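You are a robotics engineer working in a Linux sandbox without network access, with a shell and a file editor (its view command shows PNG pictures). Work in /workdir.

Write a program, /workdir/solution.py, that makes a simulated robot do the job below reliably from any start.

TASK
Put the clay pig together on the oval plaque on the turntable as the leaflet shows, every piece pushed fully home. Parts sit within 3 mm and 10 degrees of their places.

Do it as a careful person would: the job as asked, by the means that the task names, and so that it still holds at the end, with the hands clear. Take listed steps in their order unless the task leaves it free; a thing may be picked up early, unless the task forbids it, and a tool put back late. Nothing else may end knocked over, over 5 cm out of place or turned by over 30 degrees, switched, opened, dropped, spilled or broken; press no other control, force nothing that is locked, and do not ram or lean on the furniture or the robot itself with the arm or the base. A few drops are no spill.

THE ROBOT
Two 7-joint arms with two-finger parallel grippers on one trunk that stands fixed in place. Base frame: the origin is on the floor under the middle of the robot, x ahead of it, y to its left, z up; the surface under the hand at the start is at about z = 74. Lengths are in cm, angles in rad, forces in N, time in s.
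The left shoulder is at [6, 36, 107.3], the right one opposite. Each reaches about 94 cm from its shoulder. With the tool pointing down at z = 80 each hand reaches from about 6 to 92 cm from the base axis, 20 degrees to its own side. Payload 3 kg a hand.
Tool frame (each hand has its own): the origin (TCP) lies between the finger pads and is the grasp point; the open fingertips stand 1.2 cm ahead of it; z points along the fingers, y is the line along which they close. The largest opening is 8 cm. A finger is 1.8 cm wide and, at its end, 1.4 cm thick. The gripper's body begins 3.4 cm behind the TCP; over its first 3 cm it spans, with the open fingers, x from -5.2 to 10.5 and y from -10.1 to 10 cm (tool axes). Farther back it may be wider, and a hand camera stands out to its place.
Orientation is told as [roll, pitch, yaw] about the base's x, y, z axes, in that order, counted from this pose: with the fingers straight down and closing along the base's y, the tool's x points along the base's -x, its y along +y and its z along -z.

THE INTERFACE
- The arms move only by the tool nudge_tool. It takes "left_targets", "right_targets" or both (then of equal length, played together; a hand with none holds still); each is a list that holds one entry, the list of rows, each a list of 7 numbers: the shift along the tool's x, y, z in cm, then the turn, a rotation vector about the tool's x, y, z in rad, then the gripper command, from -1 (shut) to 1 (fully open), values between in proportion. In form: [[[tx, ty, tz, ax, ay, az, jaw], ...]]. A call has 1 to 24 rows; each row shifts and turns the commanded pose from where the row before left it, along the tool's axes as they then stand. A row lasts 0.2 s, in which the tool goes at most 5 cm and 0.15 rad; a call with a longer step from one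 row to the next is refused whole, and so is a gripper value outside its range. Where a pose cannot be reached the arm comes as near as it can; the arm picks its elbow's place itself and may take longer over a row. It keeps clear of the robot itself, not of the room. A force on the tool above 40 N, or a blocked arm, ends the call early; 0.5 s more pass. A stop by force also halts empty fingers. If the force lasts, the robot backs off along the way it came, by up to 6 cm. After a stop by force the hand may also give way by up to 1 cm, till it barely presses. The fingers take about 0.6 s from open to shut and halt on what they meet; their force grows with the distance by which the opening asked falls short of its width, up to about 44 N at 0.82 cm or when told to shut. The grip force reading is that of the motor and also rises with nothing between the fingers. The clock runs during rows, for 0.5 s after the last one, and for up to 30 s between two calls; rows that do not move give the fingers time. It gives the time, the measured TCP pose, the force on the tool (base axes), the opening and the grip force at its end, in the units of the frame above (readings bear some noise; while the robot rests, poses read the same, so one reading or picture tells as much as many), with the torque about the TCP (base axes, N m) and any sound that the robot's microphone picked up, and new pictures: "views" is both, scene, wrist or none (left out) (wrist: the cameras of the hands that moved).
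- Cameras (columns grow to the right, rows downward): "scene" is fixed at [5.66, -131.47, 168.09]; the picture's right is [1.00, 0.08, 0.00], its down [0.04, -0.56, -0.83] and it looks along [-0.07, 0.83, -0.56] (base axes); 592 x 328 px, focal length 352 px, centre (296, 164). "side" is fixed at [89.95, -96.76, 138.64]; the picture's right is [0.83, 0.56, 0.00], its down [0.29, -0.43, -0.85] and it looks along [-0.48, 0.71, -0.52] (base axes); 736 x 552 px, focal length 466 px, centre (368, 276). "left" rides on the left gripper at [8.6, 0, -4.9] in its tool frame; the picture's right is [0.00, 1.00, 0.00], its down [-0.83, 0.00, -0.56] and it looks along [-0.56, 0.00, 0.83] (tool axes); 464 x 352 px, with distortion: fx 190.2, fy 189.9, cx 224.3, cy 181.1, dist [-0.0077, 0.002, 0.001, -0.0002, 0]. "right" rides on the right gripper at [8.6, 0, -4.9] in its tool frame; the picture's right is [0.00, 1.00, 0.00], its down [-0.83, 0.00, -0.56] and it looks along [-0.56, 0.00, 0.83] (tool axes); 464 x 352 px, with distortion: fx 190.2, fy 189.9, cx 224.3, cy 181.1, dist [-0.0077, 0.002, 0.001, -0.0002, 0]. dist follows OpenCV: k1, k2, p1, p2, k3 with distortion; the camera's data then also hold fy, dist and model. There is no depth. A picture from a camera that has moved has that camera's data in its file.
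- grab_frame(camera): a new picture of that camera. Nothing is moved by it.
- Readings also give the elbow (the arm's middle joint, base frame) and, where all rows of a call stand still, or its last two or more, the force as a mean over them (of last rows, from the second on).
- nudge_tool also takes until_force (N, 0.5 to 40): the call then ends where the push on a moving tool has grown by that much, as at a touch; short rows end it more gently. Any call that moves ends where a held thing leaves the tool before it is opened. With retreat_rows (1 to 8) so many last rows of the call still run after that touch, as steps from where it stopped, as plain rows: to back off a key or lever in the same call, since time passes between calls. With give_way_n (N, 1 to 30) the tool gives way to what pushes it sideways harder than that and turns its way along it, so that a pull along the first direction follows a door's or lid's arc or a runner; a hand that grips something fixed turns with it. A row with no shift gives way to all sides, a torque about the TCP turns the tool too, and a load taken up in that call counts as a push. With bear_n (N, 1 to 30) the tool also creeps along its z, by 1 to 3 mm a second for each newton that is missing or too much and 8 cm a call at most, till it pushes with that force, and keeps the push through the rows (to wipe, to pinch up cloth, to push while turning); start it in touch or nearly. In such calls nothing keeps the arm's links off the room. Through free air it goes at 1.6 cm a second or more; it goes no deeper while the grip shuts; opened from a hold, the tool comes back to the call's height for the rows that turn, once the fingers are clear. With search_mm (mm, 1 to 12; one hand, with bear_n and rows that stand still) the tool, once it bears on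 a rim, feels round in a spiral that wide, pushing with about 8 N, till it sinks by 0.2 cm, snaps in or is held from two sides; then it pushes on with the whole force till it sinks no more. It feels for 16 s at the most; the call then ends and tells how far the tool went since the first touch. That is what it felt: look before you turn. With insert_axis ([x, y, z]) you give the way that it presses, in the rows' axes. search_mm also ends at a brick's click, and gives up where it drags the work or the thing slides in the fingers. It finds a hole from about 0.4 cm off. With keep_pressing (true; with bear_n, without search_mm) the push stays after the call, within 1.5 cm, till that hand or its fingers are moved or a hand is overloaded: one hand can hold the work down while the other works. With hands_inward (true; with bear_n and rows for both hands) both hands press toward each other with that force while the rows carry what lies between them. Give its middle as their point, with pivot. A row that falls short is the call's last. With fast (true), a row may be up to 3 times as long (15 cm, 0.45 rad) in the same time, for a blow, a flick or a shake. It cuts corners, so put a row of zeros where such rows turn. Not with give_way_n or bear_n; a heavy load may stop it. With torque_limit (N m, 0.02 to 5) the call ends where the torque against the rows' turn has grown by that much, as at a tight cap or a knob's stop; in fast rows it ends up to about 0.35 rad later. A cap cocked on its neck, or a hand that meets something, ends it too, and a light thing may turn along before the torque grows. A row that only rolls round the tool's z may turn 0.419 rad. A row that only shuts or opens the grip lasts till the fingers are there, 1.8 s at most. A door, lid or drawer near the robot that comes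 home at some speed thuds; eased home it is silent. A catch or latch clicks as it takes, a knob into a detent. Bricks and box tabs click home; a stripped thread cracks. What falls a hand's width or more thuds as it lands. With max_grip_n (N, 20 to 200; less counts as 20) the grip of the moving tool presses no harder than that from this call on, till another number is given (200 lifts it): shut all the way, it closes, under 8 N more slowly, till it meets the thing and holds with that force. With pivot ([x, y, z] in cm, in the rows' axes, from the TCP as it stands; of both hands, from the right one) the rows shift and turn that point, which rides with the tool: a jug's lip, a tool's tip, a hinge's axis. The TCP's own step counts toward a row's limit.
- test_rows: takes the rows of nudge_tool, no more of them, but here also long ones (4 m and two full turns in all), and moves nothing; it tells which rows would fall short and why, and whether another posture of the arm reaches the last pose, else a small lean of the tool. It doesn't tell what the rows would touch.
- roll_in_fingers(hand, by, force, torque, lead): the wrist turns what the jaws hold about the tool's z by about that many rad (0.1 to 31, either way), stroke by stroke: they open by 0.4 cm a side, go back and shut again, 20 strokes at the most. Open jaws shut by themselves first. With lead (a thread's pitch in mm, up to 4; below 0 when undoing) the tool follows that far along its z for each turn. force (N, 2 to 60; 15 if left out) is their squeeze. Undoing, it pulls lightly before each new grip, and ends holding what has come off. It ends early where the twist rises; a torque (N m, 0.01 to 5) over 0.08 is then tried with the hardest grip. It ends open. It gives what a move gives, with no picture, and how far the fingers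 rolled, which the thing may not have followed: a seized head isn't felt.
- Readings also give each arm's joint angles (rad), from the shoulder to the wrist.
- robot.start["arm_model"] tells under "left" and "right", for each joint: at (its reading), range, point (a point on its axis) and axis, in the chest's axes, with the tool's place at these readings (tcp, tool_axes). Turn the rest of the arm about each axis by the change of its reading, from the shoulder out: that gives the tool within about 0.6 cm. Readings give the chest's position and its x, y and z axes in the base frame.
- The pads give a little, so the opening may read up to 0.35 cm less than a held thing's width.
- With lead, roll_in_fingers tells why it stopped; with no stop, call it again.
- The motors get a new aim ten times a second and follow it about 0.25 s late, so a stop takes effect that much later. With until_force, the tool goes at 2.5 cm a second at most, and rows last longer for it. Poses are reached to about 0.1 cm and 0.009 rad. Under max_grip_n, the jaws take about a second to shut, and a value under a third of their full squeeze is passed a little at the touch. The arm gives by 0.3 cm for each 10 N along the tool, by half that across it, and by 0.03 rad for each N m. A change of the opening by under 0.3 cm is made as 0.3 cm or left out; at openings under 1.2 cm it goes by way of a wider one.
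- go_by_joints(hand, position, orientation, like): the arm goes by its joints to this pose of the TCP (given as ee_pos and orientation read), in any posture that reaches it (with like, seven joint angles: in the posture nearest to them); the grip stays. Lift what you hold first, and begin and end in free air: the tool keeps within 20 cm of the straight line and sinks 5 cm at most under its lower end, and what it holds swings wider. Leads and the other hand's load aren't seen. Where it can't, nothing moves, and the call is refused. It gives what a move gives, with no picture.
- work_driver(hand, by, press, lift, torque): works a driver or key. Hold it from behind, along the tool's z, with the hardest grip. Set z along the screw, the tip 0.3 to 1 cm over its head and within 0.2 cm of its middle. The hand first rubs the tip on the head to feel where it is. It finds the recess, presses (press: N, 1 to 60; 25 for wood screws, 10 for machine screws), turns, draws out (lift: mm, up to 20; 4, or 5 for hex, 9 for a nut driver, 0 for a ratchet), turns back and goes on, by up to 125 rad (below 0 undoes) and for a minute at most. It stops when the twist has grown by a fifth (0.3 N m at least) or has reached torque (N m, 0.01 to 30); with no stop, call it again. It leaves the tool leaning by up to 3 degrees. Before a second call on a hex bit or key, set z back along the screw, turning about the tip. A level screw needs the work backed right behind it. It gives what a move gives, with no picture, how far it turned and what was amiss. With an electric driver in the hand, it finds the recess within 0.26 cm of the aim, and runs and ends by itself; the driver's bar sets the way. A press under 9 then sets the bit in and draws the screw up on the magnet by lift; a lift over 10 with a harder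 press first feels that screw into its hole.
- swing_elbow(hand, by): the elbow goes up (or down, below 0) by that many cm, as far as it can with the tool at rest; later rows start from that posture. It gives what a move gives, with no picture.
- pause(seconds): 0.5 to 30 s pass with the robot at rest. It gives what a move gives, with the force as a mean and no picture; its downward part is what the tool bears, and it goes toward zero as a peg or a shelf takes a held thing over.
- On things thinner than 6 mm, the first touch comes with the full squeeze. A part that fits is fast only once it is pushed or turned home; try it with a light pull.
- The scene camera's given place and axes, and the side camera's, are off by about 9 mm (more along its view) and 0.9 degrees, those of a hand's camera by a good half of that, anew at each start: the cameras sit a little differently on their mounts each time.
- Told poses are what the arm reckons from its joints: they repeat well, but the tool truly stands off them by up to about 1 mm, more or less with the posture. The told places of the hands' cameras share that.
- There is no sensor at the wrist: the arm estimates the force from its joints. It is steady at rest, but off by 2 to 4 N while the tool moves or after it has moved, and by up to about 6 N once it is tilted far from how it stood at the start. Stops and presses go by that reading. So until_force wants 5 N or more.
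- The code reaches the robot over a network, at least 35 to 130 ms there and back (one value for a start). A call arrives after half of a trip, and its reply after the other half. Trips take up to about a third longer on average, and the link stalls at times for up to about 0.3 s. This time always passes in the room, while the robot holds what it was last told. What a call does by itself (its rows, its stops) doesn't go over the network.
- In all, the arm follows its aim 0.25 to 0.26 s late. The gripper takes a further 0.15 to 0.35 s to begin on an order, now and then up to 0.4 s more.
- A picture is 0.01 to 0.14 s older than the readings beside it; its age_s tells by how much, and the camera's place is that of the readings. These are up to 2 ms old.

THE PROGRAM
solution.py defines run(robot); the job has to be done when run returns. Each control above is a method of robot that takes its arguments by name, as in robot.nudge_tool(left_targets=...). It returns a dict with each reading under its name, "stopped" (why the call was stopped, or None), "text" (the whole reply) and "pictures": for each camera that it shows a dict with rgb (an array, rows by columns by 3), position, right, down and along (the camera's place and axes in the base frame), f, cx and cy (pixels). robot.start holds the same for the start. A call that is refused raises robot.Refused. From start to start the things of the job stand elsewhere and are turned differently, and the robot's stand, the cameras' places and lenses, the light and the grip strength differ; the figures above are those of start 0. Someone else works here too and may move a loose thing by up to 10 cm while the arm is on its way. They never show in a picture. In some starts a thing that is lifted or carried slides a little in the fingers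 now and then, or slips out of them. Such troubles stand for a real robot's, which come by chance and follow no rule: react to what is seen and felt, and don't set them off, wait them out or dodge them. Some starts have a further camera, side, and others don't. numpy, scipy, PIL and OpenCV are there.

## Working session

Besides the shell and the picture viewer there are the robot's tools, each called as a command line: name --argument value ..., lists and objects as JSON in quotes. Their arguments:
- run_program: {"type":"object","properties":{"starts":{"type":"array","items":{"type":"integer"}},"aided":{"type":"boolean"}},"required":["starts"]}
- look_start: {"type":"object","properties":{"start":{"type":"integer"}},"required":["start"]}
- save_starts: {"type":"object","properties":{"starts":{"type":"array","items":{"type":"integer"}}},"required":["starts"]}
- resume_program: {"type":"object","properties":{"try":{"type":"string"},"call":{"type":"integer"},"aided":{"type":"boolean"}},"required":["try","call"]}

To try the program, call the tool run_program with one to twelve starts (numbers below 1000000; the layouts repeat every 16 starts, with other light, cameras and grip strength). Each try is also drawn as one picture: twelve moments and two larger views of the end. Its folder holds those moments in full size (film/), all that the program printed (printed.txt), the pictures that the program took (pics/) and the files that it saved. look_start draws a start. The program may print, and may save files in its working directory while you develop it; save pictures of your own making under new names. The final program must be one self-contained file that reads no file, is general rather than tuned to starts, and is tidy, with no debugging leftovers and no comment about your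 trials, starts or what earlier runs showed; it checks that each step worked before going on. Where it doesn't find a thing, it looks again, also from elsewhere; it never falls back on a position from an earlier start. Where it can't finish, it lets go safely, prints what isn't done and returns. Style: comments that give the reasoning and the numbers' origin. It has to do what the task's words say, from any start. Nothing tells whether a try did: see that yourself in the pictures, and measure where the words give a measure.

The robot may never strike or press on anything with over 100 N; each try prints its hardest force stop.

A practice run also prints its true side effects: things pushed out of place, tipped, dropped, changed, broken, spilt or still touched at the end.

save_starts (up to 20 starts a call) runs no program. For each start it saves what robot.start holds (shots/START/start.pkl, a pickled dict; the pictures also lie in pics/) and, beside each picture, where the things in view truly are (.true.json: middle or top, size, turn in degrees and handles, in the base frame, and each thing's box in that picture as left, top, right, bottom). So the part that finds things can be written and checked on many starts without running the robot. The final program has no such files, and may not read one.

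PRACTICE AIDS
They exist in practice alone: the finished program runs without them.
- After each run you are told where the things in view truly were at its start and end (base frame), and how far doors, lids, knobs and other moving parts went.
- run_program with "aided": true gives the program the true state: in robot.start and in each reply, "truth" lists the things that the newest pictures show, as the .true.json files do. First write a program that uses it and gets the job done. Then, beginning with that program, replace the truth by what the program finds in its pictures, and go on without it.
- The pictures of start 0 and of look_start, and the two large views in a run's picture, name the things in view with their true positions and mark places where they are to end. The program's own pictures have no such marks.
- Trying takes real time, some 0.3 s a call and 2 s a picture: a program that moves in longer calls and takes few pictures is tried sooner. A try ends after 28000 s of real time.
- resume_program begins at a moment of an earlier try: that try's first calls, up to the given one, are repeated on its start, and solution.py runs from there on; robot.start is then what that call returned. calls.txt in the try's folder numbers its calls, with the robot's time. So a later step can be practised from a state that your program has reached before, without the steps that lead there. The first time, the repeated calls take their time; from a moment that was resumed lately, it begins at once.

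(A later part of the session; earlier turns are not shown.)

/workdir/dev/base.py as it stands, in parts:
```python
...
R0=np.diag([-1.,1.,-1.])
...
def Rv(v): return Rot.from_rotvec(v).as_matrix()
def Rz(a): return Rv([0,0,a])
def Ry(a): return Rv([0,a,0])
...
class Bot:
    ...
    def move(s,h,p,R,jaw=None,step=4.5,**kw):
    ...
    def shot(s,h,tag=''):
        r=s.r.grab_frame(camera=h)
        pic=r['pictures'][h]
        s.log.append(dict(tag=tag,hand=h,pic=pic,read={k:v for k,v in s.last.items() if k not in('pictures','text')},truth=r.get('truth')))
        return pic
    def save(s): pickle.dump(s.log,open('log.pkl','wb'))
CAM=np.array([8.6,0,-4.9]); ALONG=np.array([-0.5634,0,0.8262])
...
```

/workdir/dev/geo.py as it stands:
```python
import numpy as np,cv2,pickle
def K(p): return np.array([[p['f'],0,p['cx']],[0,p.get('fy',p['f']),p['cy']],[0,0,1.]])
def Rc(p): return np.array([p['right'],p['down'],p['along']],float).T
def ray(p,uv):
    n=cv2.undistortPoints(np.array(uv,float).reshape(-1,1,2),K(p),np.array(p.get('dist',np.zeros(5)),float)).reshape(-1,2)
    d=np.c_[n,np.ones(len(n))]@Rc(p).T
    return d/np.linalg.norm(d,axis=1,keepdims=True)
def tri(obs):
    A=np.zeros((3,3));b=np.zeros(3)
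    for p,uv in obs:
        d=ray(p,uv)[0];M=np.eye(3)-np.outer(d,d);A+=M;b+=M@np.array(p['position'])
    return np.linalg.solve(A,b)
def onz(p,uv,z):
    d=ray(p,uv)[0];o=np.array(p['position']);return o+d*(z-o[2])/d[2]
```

View /workdir/v/a.png

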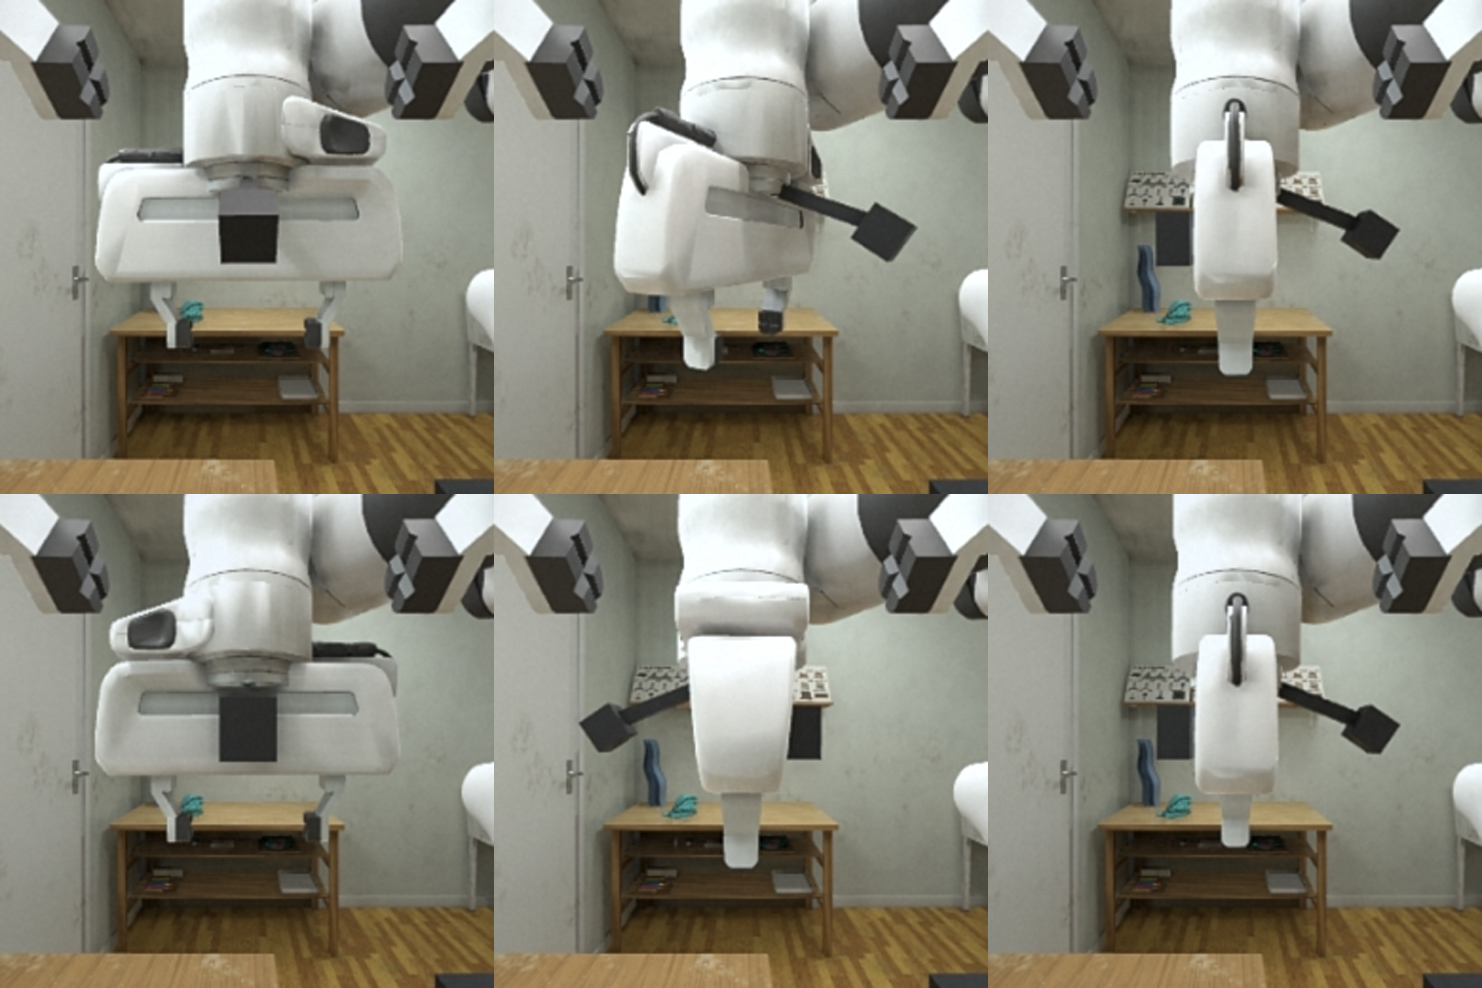

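```bash
cd /workdir; cat > dev/cal1.py <<'E'
import sys;sys.path.insert(0,'/workdir/dev')
from geo import *
from base import *
from scipy.optimize import least_squares
def proj(p,X,Rw=None,o=None):
    Rw=Rc(p) if Rw is None else Rw; o=np.array(p['position']) if o is None else o
    c=(np.atleast_2d(X)-o)@Rw
    return cv2.projectPoints(c,np.zeros(3),np.zeros(3),K(p),np.array(p['dist'],float))[0].reshape(-1,2)
def blobs(p):
    g=p['rgb'].astype(np.float32).mean(2)
    bg=cv2.morphologyEx(cv2.GaussianBlur(g,(0,0),0.7),cv2.MORPH_CLOSE,cv2.getStructuringElement(cv2.MORPH_ELLIPSE,(21,21)))
    d=1-g/bg
    n,lab,st,ce=cv2.connectedComponentsWithStats((d>0.35).astype(np.uint8))
    out=[]
    for i in range(1,n):
        if 4<st[i,4]<200 and bg[int(ce[i,1]),int(ce[i,0])]>110:
            m=cv2.dilate((lab==i).astype(np.uint8),np.ones((5,5)))>0
            w=np.clip(d[m]-0.1,0,0.4);ys,xs=np.nonzero(m)
            out.append([w@xs/w.sum(),w@ys/w.sum()])
    return np.array(out)
if __name__=='__main__':
  L=pickle.load(open('runs/005_start0/log.pkl','rb'))
  H=np.array([[64.1+a,-28+b,76.7] for a,b in [(0,0),(-6,-5.5),(-6,0),(-6,5.5),(6,-5.5),(6,0),(6,5.5)]])
  for hand in ['right','left']:
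    obs=[]
    for l in L:
        if l['tag']!='cal' or l['hand']!=hand: continue
        p=l['pic'];B=blobs(p);uv=proj(p,H)
        for j in range(7):
            d=np.linalg.norm(B-uv[j],axis=1)
            if d.min()<16: obs.append((p,j,B[d.argmin()]))
    def res(x):
        X=x[6:].reshape(-1,3)
        return np.concatenate([proj(p,X[j],Rc(p)@Rv(x[3:6]),np.array(p['position'])+Rc(p)@x[:3])[0]-uv for p,j,uv in obs])
    s=least_squares(res,np.r_[np.zeros(6),H.ravel()],loss='soft_l1',f_scale=0.5)
    print(hand,len(obs),'t',s.x[:3].round(3),'r deg',(s.x[3:6]/D).round(2),'rms',np.median(np.abs(s.fun))*1.48)
    print((s.x[6:].reshape(-1,3)-[64.1,-28,76.7]).round(3))
    r=s.fun.reshape(-1,2);ids=[id(o[0]) for o in obs]
    for i in dict.fromkeys(ids):
        m=np.array(ids)==i;print(m.sum(),np.median(r[m],0).round(2),r[m].std(0).round(2))
E
python3 dev/cal1.py
```

```text
right 63 t [ 0.096  0.204 -0.237] r deg [ 0.37  0.31 -0.31] rms 0.17641891320765352
[[ 0.015 -0.019 -0.065]
 [-5.985 -6.064 -0.055]
 [-6.013 -0.047 -0.05 ]
 [-6.042  5.984 -0.045]
 [ 6.065 -6.019 -0.069]
 [ 6.047  0.01  -0.057]
 [ 6.025  6.049 -0.052]]
7 [ 0.26 -0.04] [0.07 0.09]
7 [-0.04  0.07] [0.06 0.04]
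7 [-0.01  0.22] [0.09 0.04]
7 [0.05 0.06] [0.08 0.06]
7 [-0.12 -0.12] [0.09 0.07]
7 [-0.09 -0.12] [0.07 0.05]
7 [-0.26  0.26] [0.07 0.06]
7 [ 0.   -0.14] [0.03 0.07]
7 [ 0.26 -0.11] [0.06 0.04]
left 42 t [ 0.173 -0.274 -0.402] r deg [-0.57 -0.18  0.17] rms 0.08270793693017993
[[ 0.178  0.076  0.221]
 [-5.843 -5.891  0.253]
 [-5.825  0.104  0.23 ]
 [-5.801  6.095  0.204]
 [ 6.17  -5.922  0.273]
 [ 6.185  0.068  0.237]
 [ 6.214  6.066  0.215]]
7 [ 0.04 -0.05] [0.05 0.06]
7 [-0.04  0.06] [0.08 0.04]
7 [0.04 0.1 ] [0.05 0.05]
7 [0.05 0.08] [0.07 0.09]
7 [-0.02 -0.03] [0.07 0.08]
7 [-0.01 -0.05] [1.38 3.38]
```

```bash
cd /workdir; cat >> dev/base.py <<'E'
import sys
class Tee:
    def __init__(s): s.f=open('log.txt','w',buffering=1)
    def write(s,t): s.f.write(t)
    def flush(s): pass
def quiet(): sys.stdout=Tee()
def lookat(target,dist,az,pitch,off):
    # camera sees the target `off` degrees above the picture's middle (away from the fingers)
    R=Rz(az*D)@Ry(-pitch*D)@R0
    a=(34.3-off)*D
    return np.array(target,float)-R@(CAM+dist*np.array([-np.sin(a),0,np.cos(a)])),R
E
cat > dev/e4.py <<'E'
def run(robot):
    quiet()
    b=Bot(robot)
    def v(h,tag,t,d,az,pitch,off):
        p,R=lookat(t,d,az,pitch,off)
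        b.move(h,p,R); b.shot(h,tag)
    b.move('right',[45,-45,108],R0)
    for t,tag in [((72.1,23,77.6),'body'),((72.1,34,77.2),'head')]:
        for d,az,pitch,off in [(11.5,0,0,28),(13,0,20,15),(15,0,42,8),(15,-45,35,12),(14,-90,20,20),(13,-90,0,25),(13,-45,0,25)]:
            p,R=lookat(t,d,az,pitch,off); p[2]=max(p[2],83.5)
            b.move('left',p,R); b.shot('left',tag)
    b.move('left',[60,35,92],R0)
    for t,tag in [((56.5,40.8,75.9),'trotter')]:
        for d,az,pitch,off in [(9,0,0,30),(10,0,30,20),(12,-30,45,15),(12,30,45,15),(11,-90,35,20),(11,90,35,20),(10,130,10,20)]:
            v('left',tag,t,d,az,pitch,off)
    b.move('left',[60,35,95],R0)
    b.move('left',[65,15,96],R0);b.shot('left','plq')
    for az in [0,-40,-80]:
        v('left','plq',(65,0,84),18,az,15,5)
    b.move('left',[50,40,108],R0)
    b.move('right',[55,-20,100],R0)
    for d,az,pitch,off in [(15,0,0,20),(16,0,35,10),(16,45,35,10),(16,90,35,10),(16,90,0,20),(18,130,10,10)]:
        p,R=lookat((65,0,84),d,az,pitch,off); p[2]=max(p[2],93)
        b.move('right',p,R); b.shot('right','plq')
    b.move('right',[55,-25,95],R0)
    for t,tag in [((50.5,-26.5,76.5),'trio')]:
        for d,az,pitch,off in [(11,0,0,30),(12,0,35,20),(12,-50,35,20),(12,-100,35,20),(12,50,30,20)]:
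            v('right',tag,t,d,az,pitch,off)
    b.move('right',[65,-35,90],R0)
    for t,tag in [((75.7,-36,75.6),'ears')]:
        for d,az,pitch,off in [(8.5,0,0,30),(11,0,25,20),(11,50,25,20),(11,90,20,20),(11,-50,10,20)]:
            v('right',tag,t,d,az,pitch,off)
    b.save()
E
cat dev/base.py dev/e4.py > solution.py
```

```text
(no output)
```

run_program --starts '[0]'

```text
start 0: the program ran to its end; ended at 93 s after 89 calls; force stops 0; side effects: none; picture: runs/006_start0/film.png
truly, at the start (base frame, cm): clay arm middle [47.9, -26.5, 76.0], turned -102.0 degrees; clay arm middle [75.4, -32.4, 75.7], turned 146.0 degrees; curly clay tail middle [80.6, -3.2, 75.6], turned -109.0 degrees; clay pig body middle [72.1, 23.0, 77.6], turned -90.0 degrees; clay collar middle [73.7, 15.0, 75.4], turned 116.0 degrees; clay snout middle [51.2, -22.8, 76.2], turned 179.0 degrees; pointed clay hat middle [52.6, -29.5, 76.9], turned -30.0 degrees; clay ear middle [76.0, -39.6, 75.5], turned 124.0 degrees; clay ear middle [75.7, -36.0, 75.5], turned 17.0 degrees; clay pig head middle [72.1, 34.0, 77.2], turned -90.0 degrees; clay trotter middle [56.5, 40.8, 75.9], turned 61.0 degrees; clay trotter middle [79.7, 8.4, 75.9], turned -107.0 degrees; clay apple middle [79.7, 37.9, 76.1], turned 115.0 degrees; oval clay plaque middle [65.1, 0.0, 85.9], turned -90.0 degrees; figure turntable plate middle [65.1, 0.0, 80.3], turned to 0.0 degrees (shut 0.0, open 360.0); dowel block middle [64.1, -28.0, 75.8], turned -90.0 degrees
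truly, at the end (base frame, cm): clay arm middle [47.9, -26.5, 76.0], turned -102.0 degrees; clay arm middle [75.4, -32.4, 75.7], turned 146.0 degrees; curly clay tail middle [80.6, -3.2, 75.6], turned -109.0 degrees; clay pig body middle [72.1, 23.0, 77.6], turned -90.0 degrees; clay snout middle [51.2, -22.8, 76.2], turned 179.0 degrees; pointed clay hat middle [52.6, -29.5, 76.9], turned -30.0 degrees; clay ear middle [76.0, -39.6, 75.5], turned 124.0 degrees; clay ear middle [75.7, -36.0, 75.5], turned 17.0 degrees; clay pig head middle [72.1, 34.0, 77.2], turned -90.0 degrees; clay trotter middle [56.5, 40.8, 75.9], turned 61.0 degrees; clay trotter middle [79.7, 8.4, 75.9], turned -107.0 degrees; clay apple middle [79.7, 37.9, 76.1], turned 115.0 degrees; dowel block middle [64.1, -28.0, 75.8], turned -90.0 degrees; oval clay plaque middle [65.1, 0.0, 85.9], turned -90.0 degrees; figure turntable plate middle [65.1, 0.0, 80.3], turned to 0.0 degrees (shut 0.0, open 360.0); figure turntable middle [65.1, 0.0, 77.1], turned -90.0 degrees
truly, parts that move: figure turntable plate turns from 0 (shut) to 360 (open) degrees: 0 at the start, 0 to 0 on the way, 0 at the end
```

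```bash
cd /workdir; cat >> dev/geo.py <<'E'
from scipy.spatial.transform import Rotation as Rot
CAL0={'right':np.r_[0.096,0.204,-0.237,np.radians([0.37,0.31,-0.31])],'left':np.r_[0.173,-0.274,-0.402,np.radians([-0.57,-0.18,0.17])]}
def fix(p,c):
    q=dict(p);R=Rc(p);q['position']=np.array(p['position'])+R@c[:3];R=R@Rot.from_rotvec(c[3:6]).as_matrix()
    q['right'],q['down'],q['along']=R.T;return q
def proj(p,X):
    c=(np.atleast_2d(X)-np.array(p['position']))@Rc(p)
    return cv2.projectPoints(c,np.zeros(3),np.zeros(3),K(p),np.array(p.get('dist',np.zeros(5)),float))[0].reshape(-1,2)
def virt(p,X,half,n=300):
    "re-aimed upright view of the place X, +-half cm"
    o=np.array(p['position']);a=np.array(X)-o;a/=np.linalg.norm(a)
    r=np.cross(a,[0,0,1.]) if abs(a[2])<0.97 else -np.array(p['right'])
    r-=a*(r@a);r/=np.linalg.norm(r);d=np.cross(a,r)
    g=np.linspace(-half,half,n);u,v=np.meshgrid(g,g)
    uv=proj(p,np.array(X)+u.reshape(-1,1)*r+v.reshape(-1,1)*d).reshape(n,n,2).astype(np.float32)
    return cv2.remap(np.ascontiguousarray(p['rgb'][:,:,::-1]),uv[...,0],uv[...,1],cv2.INTER_CUBIC)
def sheet(ims,cols,name='/workdir/v/a.png'):
    ims=list(ims)
    while len(ims)%cols: ims.append(ims[0]*0)
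    cv2.imwrite(name,np.vstack([np.hstack(ims[i:i+cols]) for i in range(0,len(ims),cols)]))
E
python3 - <<'E'
import sys;sys.path.insert(0,'dev')
from geo import *
L=pickle.load(open('runs/006_start0/log.pkl','rb'))
ims=[]
for tag,X,h in [('body',(72.1,23,77.6),3.8),('head',(72.1,34,77.2),3.5),('trotter',(56.5,40.8,75.9),2.2)]:
    ims+=[virt(fix(l['pic'],CAL0[l['hand']]),X,h,240) for l in L if l['tag']==tag]
sheet(ims,7)
E
```

```text
(no output)
```

View /workdir/v/a.png

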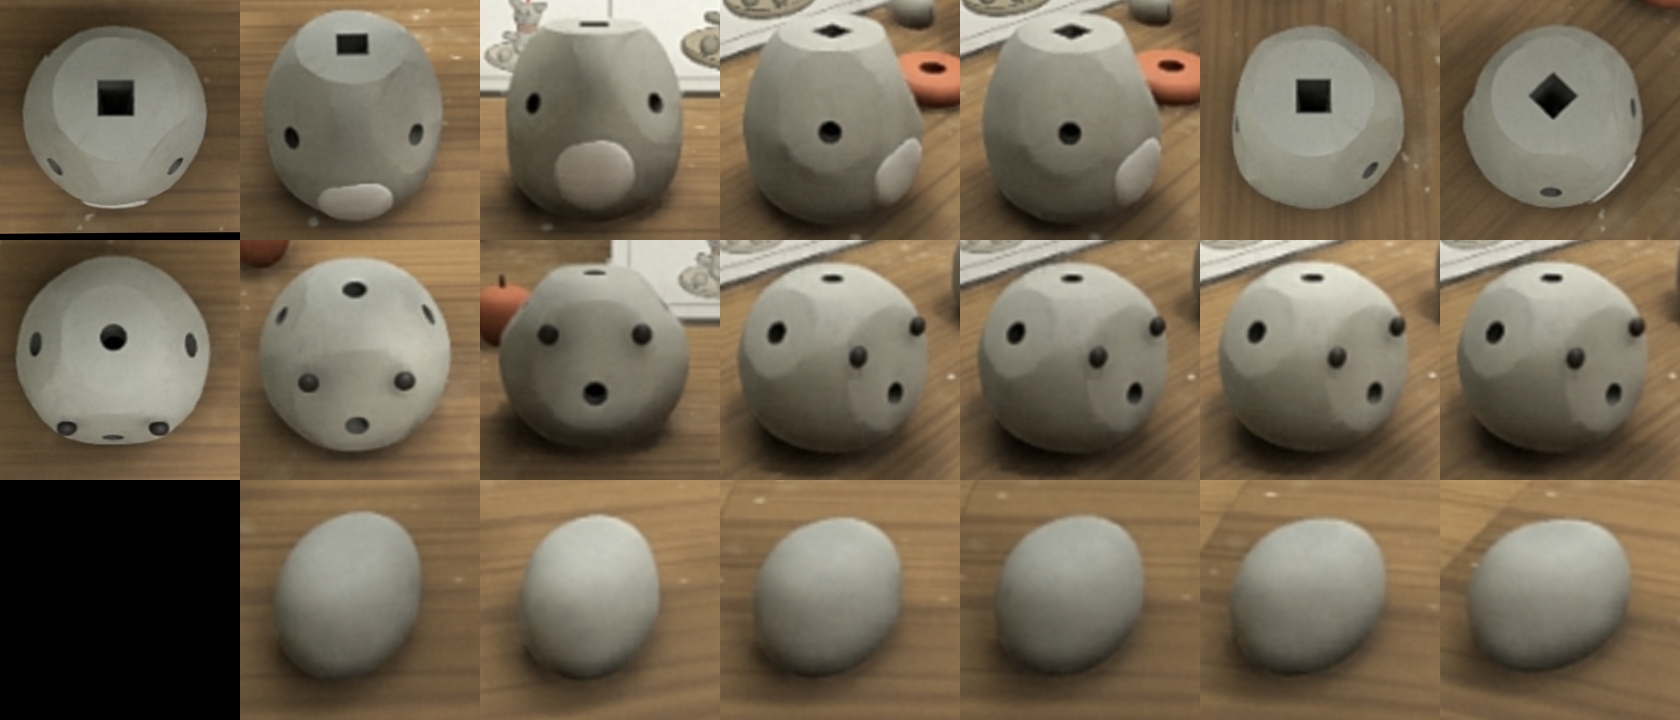

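```bash
cd /workdir; sed -n 1,30p runs/006_start0/log.txt | cut -c1-100; python3 - <<'E'
import sys;sys.path.insert(0,'dev')
from geo import *
L=pickle.load(open('runs/006_start0/log.pkl','rb'))
ims=[]
for tag,X,h in [('trio',(47.9,-26.5,76),2.6),('trio',(52.6,-29.5,76.9),2.6),('trio',(51.2,-22.8,76.2),2.2),('ears',(76,-39.6,75.5),2.6),('ears',(75.4,-32.4,75.7),2.6)]:
    ims+=[virt(fix(l['pic'],CAL0[l['hand']]),X,h,230) for l in L if l['tag']==tag]
P=[l for l in L if l['tag']=='plq']
ims+=[virt(fix(l['pic'],CAL0[l['hand']]),(65,0,85),8,230) for l in P[4:9]]
sheet(ims,5)
E
```

```text
right move [ 45. -45. 108.] err [-0.03 -0.01  0.02] [ 0.006 -0.002  0.   ] F [0.8, 1.3, 0.5] t 2.0
left move [79.44 23.   84.13] err [0.03 0.02 0.12] [0. 0. 0.] F [-1.0, 2.3, -1.7] t 5.3
left move [73.62 23.   86.  ] err [-0.03 -0.01  0.04] [-0.002 -0.002 -0.004] F [-0.7, 1.6, -0.3] t 6
left move [67.83 23.   85.26] err [-0.04  0.01 -0.04] [0.003 0.002 0.005] F [-1.4, 0.9, -0.1] t 8.1
STOPPED stopped in row 6 (left hand): the arm was blocked (forearm on something outside); the comman
left move [70.14 24.96 86.62] err [ 0.04 -0.12 -0.11] [ 0.01  -0.004  0.002] F [-0.1, 1.7, 0.2] t 10
STOPPED stopped in row 2 (left hand): the arm was blocked; the commanded pose is now the measured on
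left move [72.1  21.13 87.5 ] err [-1.85  3.55 -0.91] [-0.238 -0.112  0.769] F [0.7, 1.8, -3.5] t 12
left move [72.1  16.5  85.53] err [-0.06  0.11  0.  ] [-0.001  0.003 -0.005] F [-3.1, 1.6, 0.1] t 14
left move [76.7  18.4  85.53] err [ 0.04 -0.13  0.  ] [0.    0.    0.001] F [-1.5, 0.6, 0.3] t 16.6
left move [79.44 34.   83.73] err [-0.12 -0.01 -0.03] [-0.002  0.002  0.007] F [-1.6, 1.0, -0.2] t 1
left move [73.62 34.   85.6 ] err [-0.01  0.08  0.02] [ 0.002 -0.007 -0.001] F [-1.9, 2.7, 1.7] t 20
left move [67.83 34.   84.86] err [0.06 0.03 0.04] [ 0.001  0.004 -0.001] F [-0.2, 0.4, -0.2] t 22.3
left move [70.14 35.96 86.22] err [-0.17 -0.14 -0.15] [-0.001 -0.013  0.004] F [0.3, 2.7, -2.1] t 24
left move [72.1  32.13 87.1 ] err [-2.13  3.64 -1.02] [-0.254 -0.116  0.786] F [0.4, 1.9, -1.7] t 25
left move [72.1  27.5  85.13] err [-2.2   8.03  0.87] [-0.569 -0.255  0.75 ] F [0.9, 2.7, -0.6] t 26
left move [76.7  29.4  85.13] err [-6.8   5.89  0.81] [-0.408 -0.441 -0.011] F [0.2, 1.4, 0.0] t 27.
left move [60. 35. 92.] err [ 7.95  0.24 -5.  ] [-0.165 -0.479 -0.63 ] F [-0.4, 0.6, 0.1] t 28.2
left move [64.43 40.8  79.97] err [ 3.1  -5.16  6.36] [-0.152 -0.448 -0.578] F [-0.3, 1.0, -2.7] t 2
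left move [59.41 40.8  83.11] err [-0.11  0.06 -0.03] [ 0.004 -0.001  0.005] F [-1.0, -0.4, -0.9] t 
STOPPED stopped in row 4 (left hand): the arm was blocked (forearm on something outside); the comman
left move [55.4  41.43 83.72] err [ 2.47 -0.97 -0.37] [0.05  0.165 0.319] F [-1.5, 1.9, 1.9] t 33.1
STOPPED stopped in row 4 (left hand): the arm was blocked (forearm on something outside); the comman
left move [55.4  40.17 83.72] err [ 1.93  0.06 -0.2 ] [-0.027  0.126 -0.53 ] F [-0.4, 0.0, -1.5] t 3
STOPPED stopped in row 1 (left hand): the arm was blocked; the commanded pose is now the measured on
left move [56.5  39.28 83.99] err [ 0.94  0.86 -0.4 ] [-0.033 -0.045  1.557] F [-1.0, 1.4, -0.6] t 3
STOPPED stopped in row 3 (left hand): the arm was blocked (forearm on something outside); the comman
left move [56.5  42.32 83.99] err [ 0.83 -2.11 -0.4 ] [ 0.043 -0.028 -1.457] F [-0.8, 0.6, -0.1] t 3
STOPPED stopped in row 2 (left hand): the arm was blocked (forearm on something outside); the comman
left move [53.15 44.79 81.68] err [ 4.21 -5.73  1.98] [ 0.538 -0.211 -2.062] F [0.1, -0.2, -2.2] t 3
```

View /workdir/v/a.png

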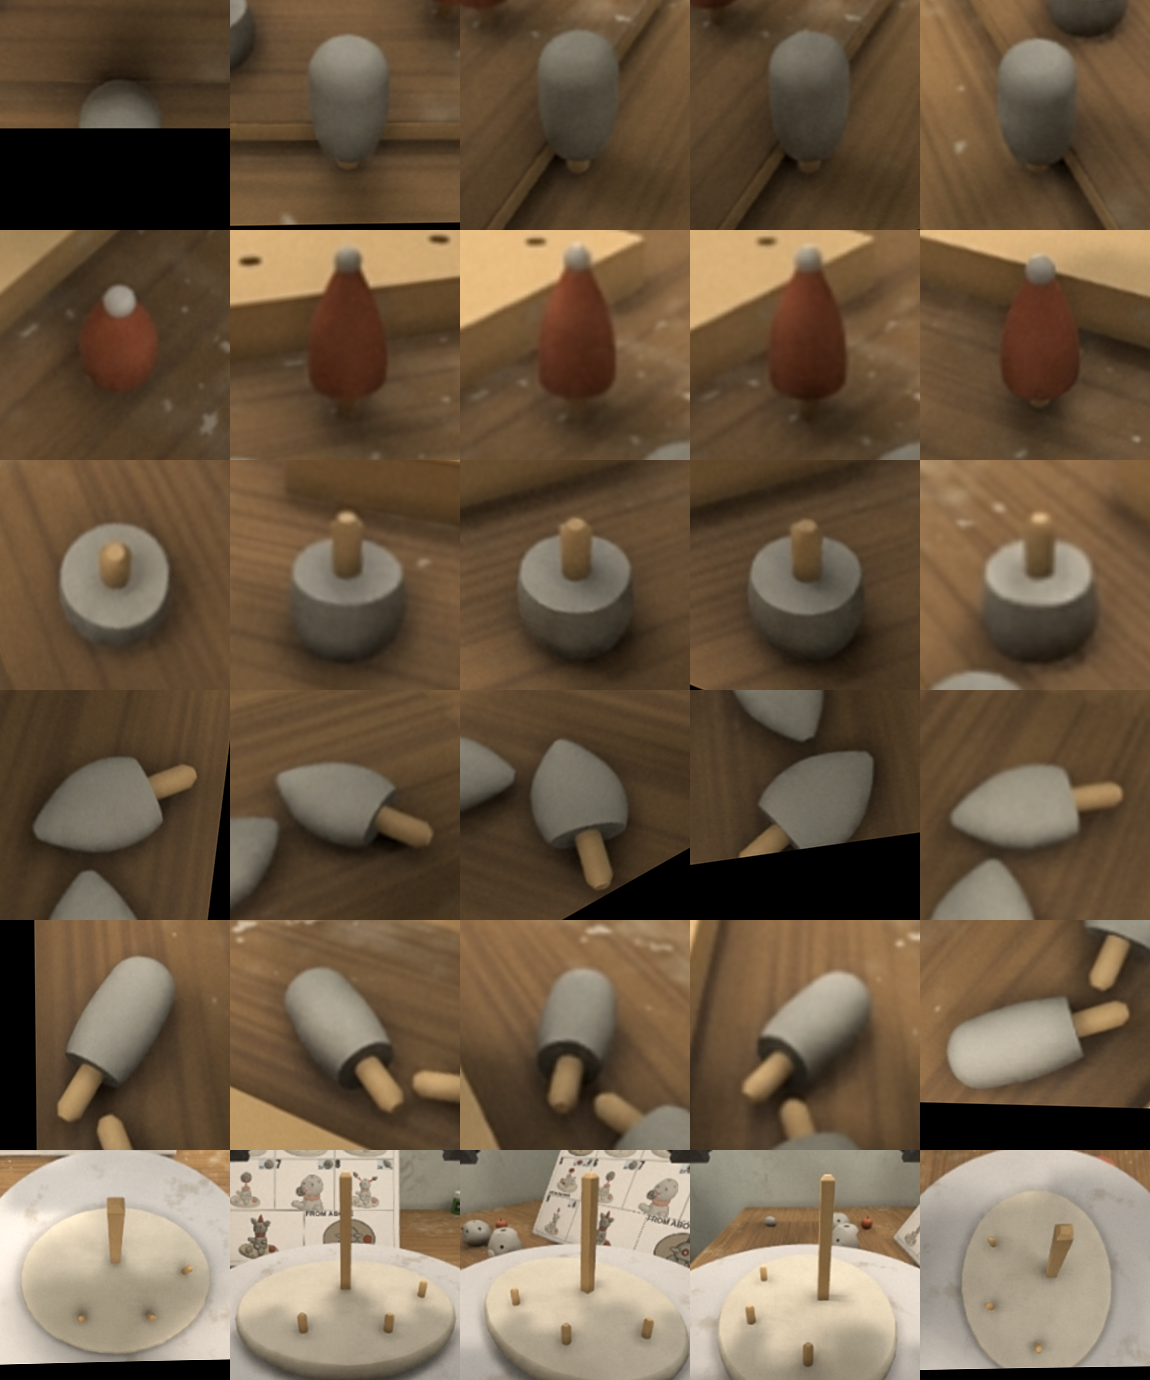

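```bash
cd /workdir; python3 - <<'E'
import sys;sys.path.insert(0,'dev')
from geo import *
L=pickle.load(open('runs/006_start0/log.pkl','rb'))
for l in L[:21]:
    r=l['read'];print(r['left_ee_pos'],r['left_orientation'],r['left_elbow'],r['left_joint angles'],(r['stopped'] or '')[30:70])
S=pickle.load(open('shots/0/start.pkl','rb'))['pictures']
for uv in [(388,85),(372,150),(345,260)]: print(onz(S['left'],uv,74).round(1))
for uv in [(20,59),(75,200),(105,270)]: print(onz(S['right'],uv,74).round(1))
E
```

```text
[79.47, 23.02, 84.25] [0.0, 0.0, 0.0] [35.5, 31.89, 120.62] [0.115, 0.895, 0.084, 1.3, -0.079, 0.949, 0.213] 
[73.59, 22.99, 86.04] [-0.002, -0.351, -0.003] [30.12, 31.39, 128.89] [0.194, 0.593, -0.012, 1.922, -0.195, 0.286, 0.36] 
[67.79, 23.01, 85.22] [0.004, -0.731, 0.002] [27.0, 21.99, 128.11] [0.773, 0.661, -0.595, 2.272, -0.195, -0.408, 0.621] 
[70.18, 24.84, 86.51] [0.012, -0.607, -0.79] [29.19, 53.61, 122.1] [-0.883, 0.939, 0.949, 2.035, -1.1, 0.209, -0.042] the arm was blocked (forearm on somethin
[70.25, 24.68, 86.59] [0.016, -0.605, -0.805] [29.39, 52.5, 123.08] [-0.845, 0.895, 0.915, 2.047, -0.988, 0.176, -0.126] the arm was blocked; the commanded pose 
[72.04, 16.61, 85.53] [-0.003, -0.001, -1.576] [35.1, 42.8, 120.4] [-0.457, 1.0, 0.962, 1.578, -0.906, 1.066, -0.819] 
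[76.74, 18.27, 85.53] [0.0, 0.0, -0.784] [36.29, 40.11, 118.79] [-0.337, 1.033, 0.838, 1.367, -0.801, 1.093, -0.159] 
[79.32, 33.99, 83.7] [-0.002, 0.002, 0.007] [35.28, 44.69, 118.71] [-0.463, 1.011, 0.696, 1.346, -0.684, 1.03, 0.36] 
[73.61, 34.08, 85.62] [0.002, -0.356, -0.002] [29.9, 47.0, 126.71] [-0.623, 0.721, 0.649, 1.902, -0.974, 0.428, 0.682] 
[67.89, 34.03, 84.9] [0.002, -0.729, -0.002] [28.01, 46.51, 129.01] [-0.628, 0.618, 0.576, 2.019, -2.346, 0.208, 2.035] 
[69.97, 35.82, 86.07] [0.01, -0.621, -0.787] [33.2, 47.6, 121.21] [-0.529, 0.899, 0.475, 1.419, -2.836, -0.572, 1.843] 
[69.97, 35.77, 86.08] [0.011, -0.621, -0.785] [33.2, 47.48, 121.2] [-0.529, 0.899, 0.473, 1.421, -2.834, -0.572, 1.845] 
[69.9, 35.53, 86.0] [0.023, -0.608, -0.803] [33.3, 47.1, 121.4] [-0.51, 0.89, 0.459, 1.422, -2.843, -0.571, 1.852] 
[69.9, 35.29, 85.94] [0.03, -0.6, -0.806] [33.32, 46.69, 121.6] [-0.496, 0.885, 0.45, 1.424, -2.845, -0.565, 1.859] 
[67.53, 35.64, 86.33] [-0.016, -0.466, -0.585] [32.79, 42.19, 124.9] [-0.281, 0.749, 0.18, 1.527, -2.759, -0.571, 2.091] 
[59.3, 40.86, 83.08] [0.005, -0.525, 0.002] [25.72, 45.1, 131.71] [-0.543, 0.476, 0.29, 2.161, -2.293, -0.026, 1.983] 
[57.87, 40.46, 83.35] [-0.014, -0.614, -0.195] [23.3, 51.39, 130.31] [-0.96, 0.579, 0.707, 2.178, -2.69, 0.009, 2.051] the arm was blocked (forearm on somethin
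[57.33, 40.23, 83.52] [0.007, -0.658, -0.012] [21.6, 51.71, 131.28] [-1.065, 0.55, 0.82, 2.306, -2.548, 0.22, 2.059] the arm was blocked (forearm on somethin
[57.44, 40.14, 83.59] [0.01, -0.66, -0.019] [21.6, 51.82, 131.2] [-1.068, 0.553, 0.826, 2.304, -2.541, 0.22, 2.046] the arm was blocked; the commanded pose 
[57.33, 40.21, 83.59] [0.009, -0.657, 0.108] [21.2, 51.6, 131.61] [-1.091, 0.541, 0.86, 2.347, -2.414, 0.314, 2.037] the arm was blocked (forearm on somethin
[57.36, 39.06, 83.66] [-0.01, -0.653, 0.164] [21.31, 51.39, 131.7] [-1.086, 0.541, 0.885, 2.365, -2.361, 0.356, 2.053] the arm was blocked (forearm on somethin
[44.8 63.9 74. ]
[59.9 67.1 74. ]
[107.7  77.3  74. ]
[ 44.9 -54.2  74. ]
[ 80.3 -59.1  74. ]
[117.3 -63.2  74. ]
```

View /workdir/runs/006_start0/film.png

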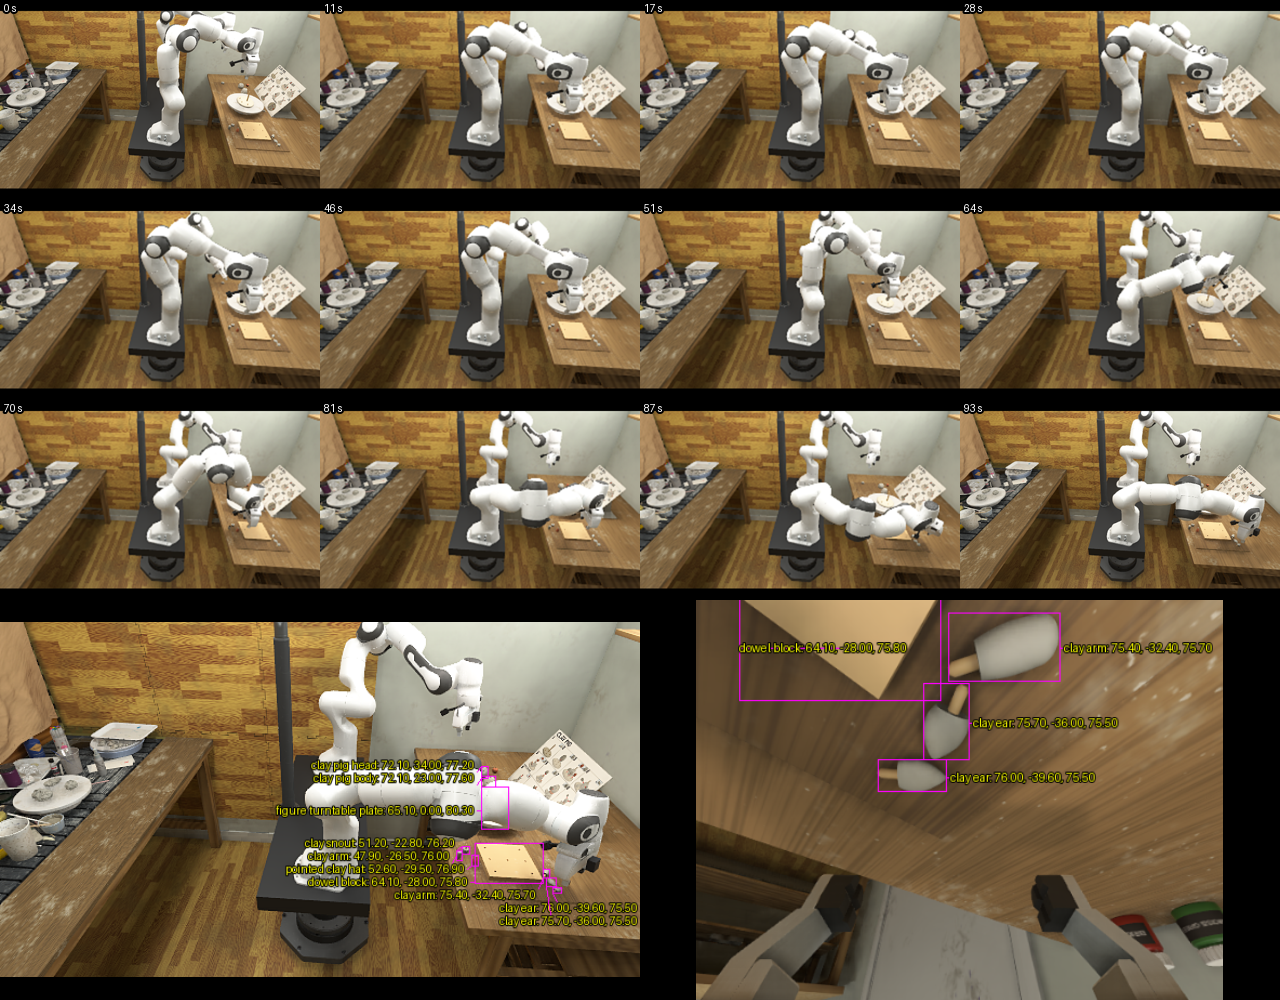

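```bash
cd /workdir
cat > dev/meas1.py <<'E'
import sys;sys.path.insert(0,'/workdir/dev')
from geo import *
from cal1 import blobs
from scipy.optimize import least_squares
L=pickle.load(open('runs/006_start0/log.pkl','rb'))
B=np.array([72.1,23,74.9]);H=np.array([72.1,34,74.9])
pts={'btop':(B+[0,0,5.5],[0,0,1]),'barmL':(B+[-1.55,1.7,3.5],[-.65,.65,.4]),'barmR':(B+[-1.55,-1.7,3.5],[-.65,-.65,.4]),
'hat':(H+[0,0,4.6],[0,0,1]),'earL':(H+[0,1.7,3.7],[0,.8,.6]),'earR':(H+[0,-1.7,3.7],[0,-.8,.6]),'snout':(H+[-2.1,0,2.3],[-1,0,.3]),'eyeL':(H+[-1.9,1.1,3.5],[-1,0,.5]),'eyeR':(H+[-1.9,-1.1,3.5],[-1,0,.5])}
def dark(p):
    g=p['rgb'].astype(np.float32).mean(2)
    bg=cv2.morphologyEx(cv2.GaussianBlur(g,(0,0),0.7),cv2.MORPH_CLOSE,cv2.getStructuringElement(cv2.MORPH_ELLIPSE,(31,31)))
    d=1-g/bg
    n,lab,st,ce=cv2.connectedComponentsWithStats((d>0.35).astype(np.uint8));out=[]
    for i in range(1,n):
        if 6<st[i,4]<900:
            m=cv2.dilate((lab==i).astype(np.uint8),np.ones((3,3)))>0
            w=np.clip(d[m]-0.2,0,0.2);ys,xs=np.nonzero(m);out.append([w@xs/w.sum(),w@ys/w.sum()])
    return np.array(out)
V=[l['pic'] for l in L[:11]];DK=[dark(p) for p in V]
X=np.array([v[0] for v in pts.values()]);N=np.array([v[1] for v in pts.values()],float);N/=np.linalg.norm(N,axis=1,keepdims=True)
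c=CAL0['left'].copy()
L5=pickle.load(open('runs/005_start0/log.pkl','rb'))
HB=np.array([[64.1+a,-28+b,76.7] for a,b in [(0,0),(-6,-6),(-6,0),(-6,6),(6,-6),(6,0),(6,6)]])
ob2=[]
for l in L5:
    if l['tag']=='cal' and l['hand']=='left':
        p=l['pic'];Bq=blobs(p);uv=proj(fix(p,c),HB)
        for j in range(7):
            d=np.linalg.norm(Bq-uv[j],axis=1)
            if d.min()<4: ob2.append((p,j,Bq[d.argmin()]))
for gate in [9,4,2]:
    obs=[]
    for p,dk in zip(V,DK):
        q=fix(p,c);uv=proj(q,X)
        for j in range(len(X)):
            w=q['position']-X[j]
            if w@N[j]/np.linalg.norm(w)<0.35: continue
            d=np.linalg.norm(dk-uv[j],axis=1)
            if d.min()<gate: obs.append((p,j,dk[d.argmin()]))
    def res(x):
        Y=x[9:].reshape(-1,3)
        return np.concatenate([proj(fix(p,x[:6]),Y[j])[0]-uv for p,j,uv in obs]+[proj(fix(p,x[:6]),HB[j]+x[6:9])[0]-uv for p,j,uv in ob2])
    s=least_squares(res,np.r_[c,0,0,0,X.ravel()],loss='soft_l1',f_scale=0.4);c=s.x[:6];X=s.x[9:].reshape(-1,3)
print(c[:3].round(3),np.degrees(c[3:]).round(2),s.x[6:9].round(2),np.median(abs(s.fun))*1.48)
for j,k in enumerate(pts): print(k,sum(o[1]==j for o in obs),(X[j]-(B if k[0]=='b' else H)).round(3))
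E
python3 dev/meas1.py
python3 - <<'E'
import sys;sys.path.insert(0,'/workdir/dev')
from geo import *
L=pickle.load(open('/workdir/runs/006_start0/log.pkl','rb'))
P=[l for l in L if l['tag']=='plq' and l['hand']=='right']
ims=[]
pts=[(66.3,0,90.9),(66.3,0,81.9),(61.9,2.8,83.0),(61.9,-2.8,83.0),(64.9,-5.7,83.0)]
for i in [1,2,3]:
    p=fix(P[i]['pic'],CAL0['right'])
    for X in pts:
        im=virt(p,X,1.5,240)
        for k in range(-2,3):
            cv2.line(im,(120+k*40,0),(120+k*40,12),(0,0,255));cv2.line(im,(0,120+k*40),(12,120+k*40),(0,0,255))
        cv2.drawMarker(im,(120,120),(255,0,0),cv2.MARKER_CROSS,14)
        ims.append(im)
sheet(ims,5)
E
```

```text
[ 0.017 -0.432 -0.226] [-0.58  0.04  0.15] [0.12 0.06 0.01] 0.18296386925543118
btop 7 [0.075 0.058 5.513]
barmL 10 [-1.49   1.77   3.594]
barmR 2 [-1.477 -1.612  3.603]
hat 7 [0.099 0.06  4.669]
earL 1 [0.6   1.629 3.426]
earR 6 [ 0.099 -1.897  3.765]
snout 5 [-2.269  0.046  2.15 ]
eyeL 6 [-1.969  1.203  3.572]
eyeR 8 [-1.967 -1.087  3.569]
```

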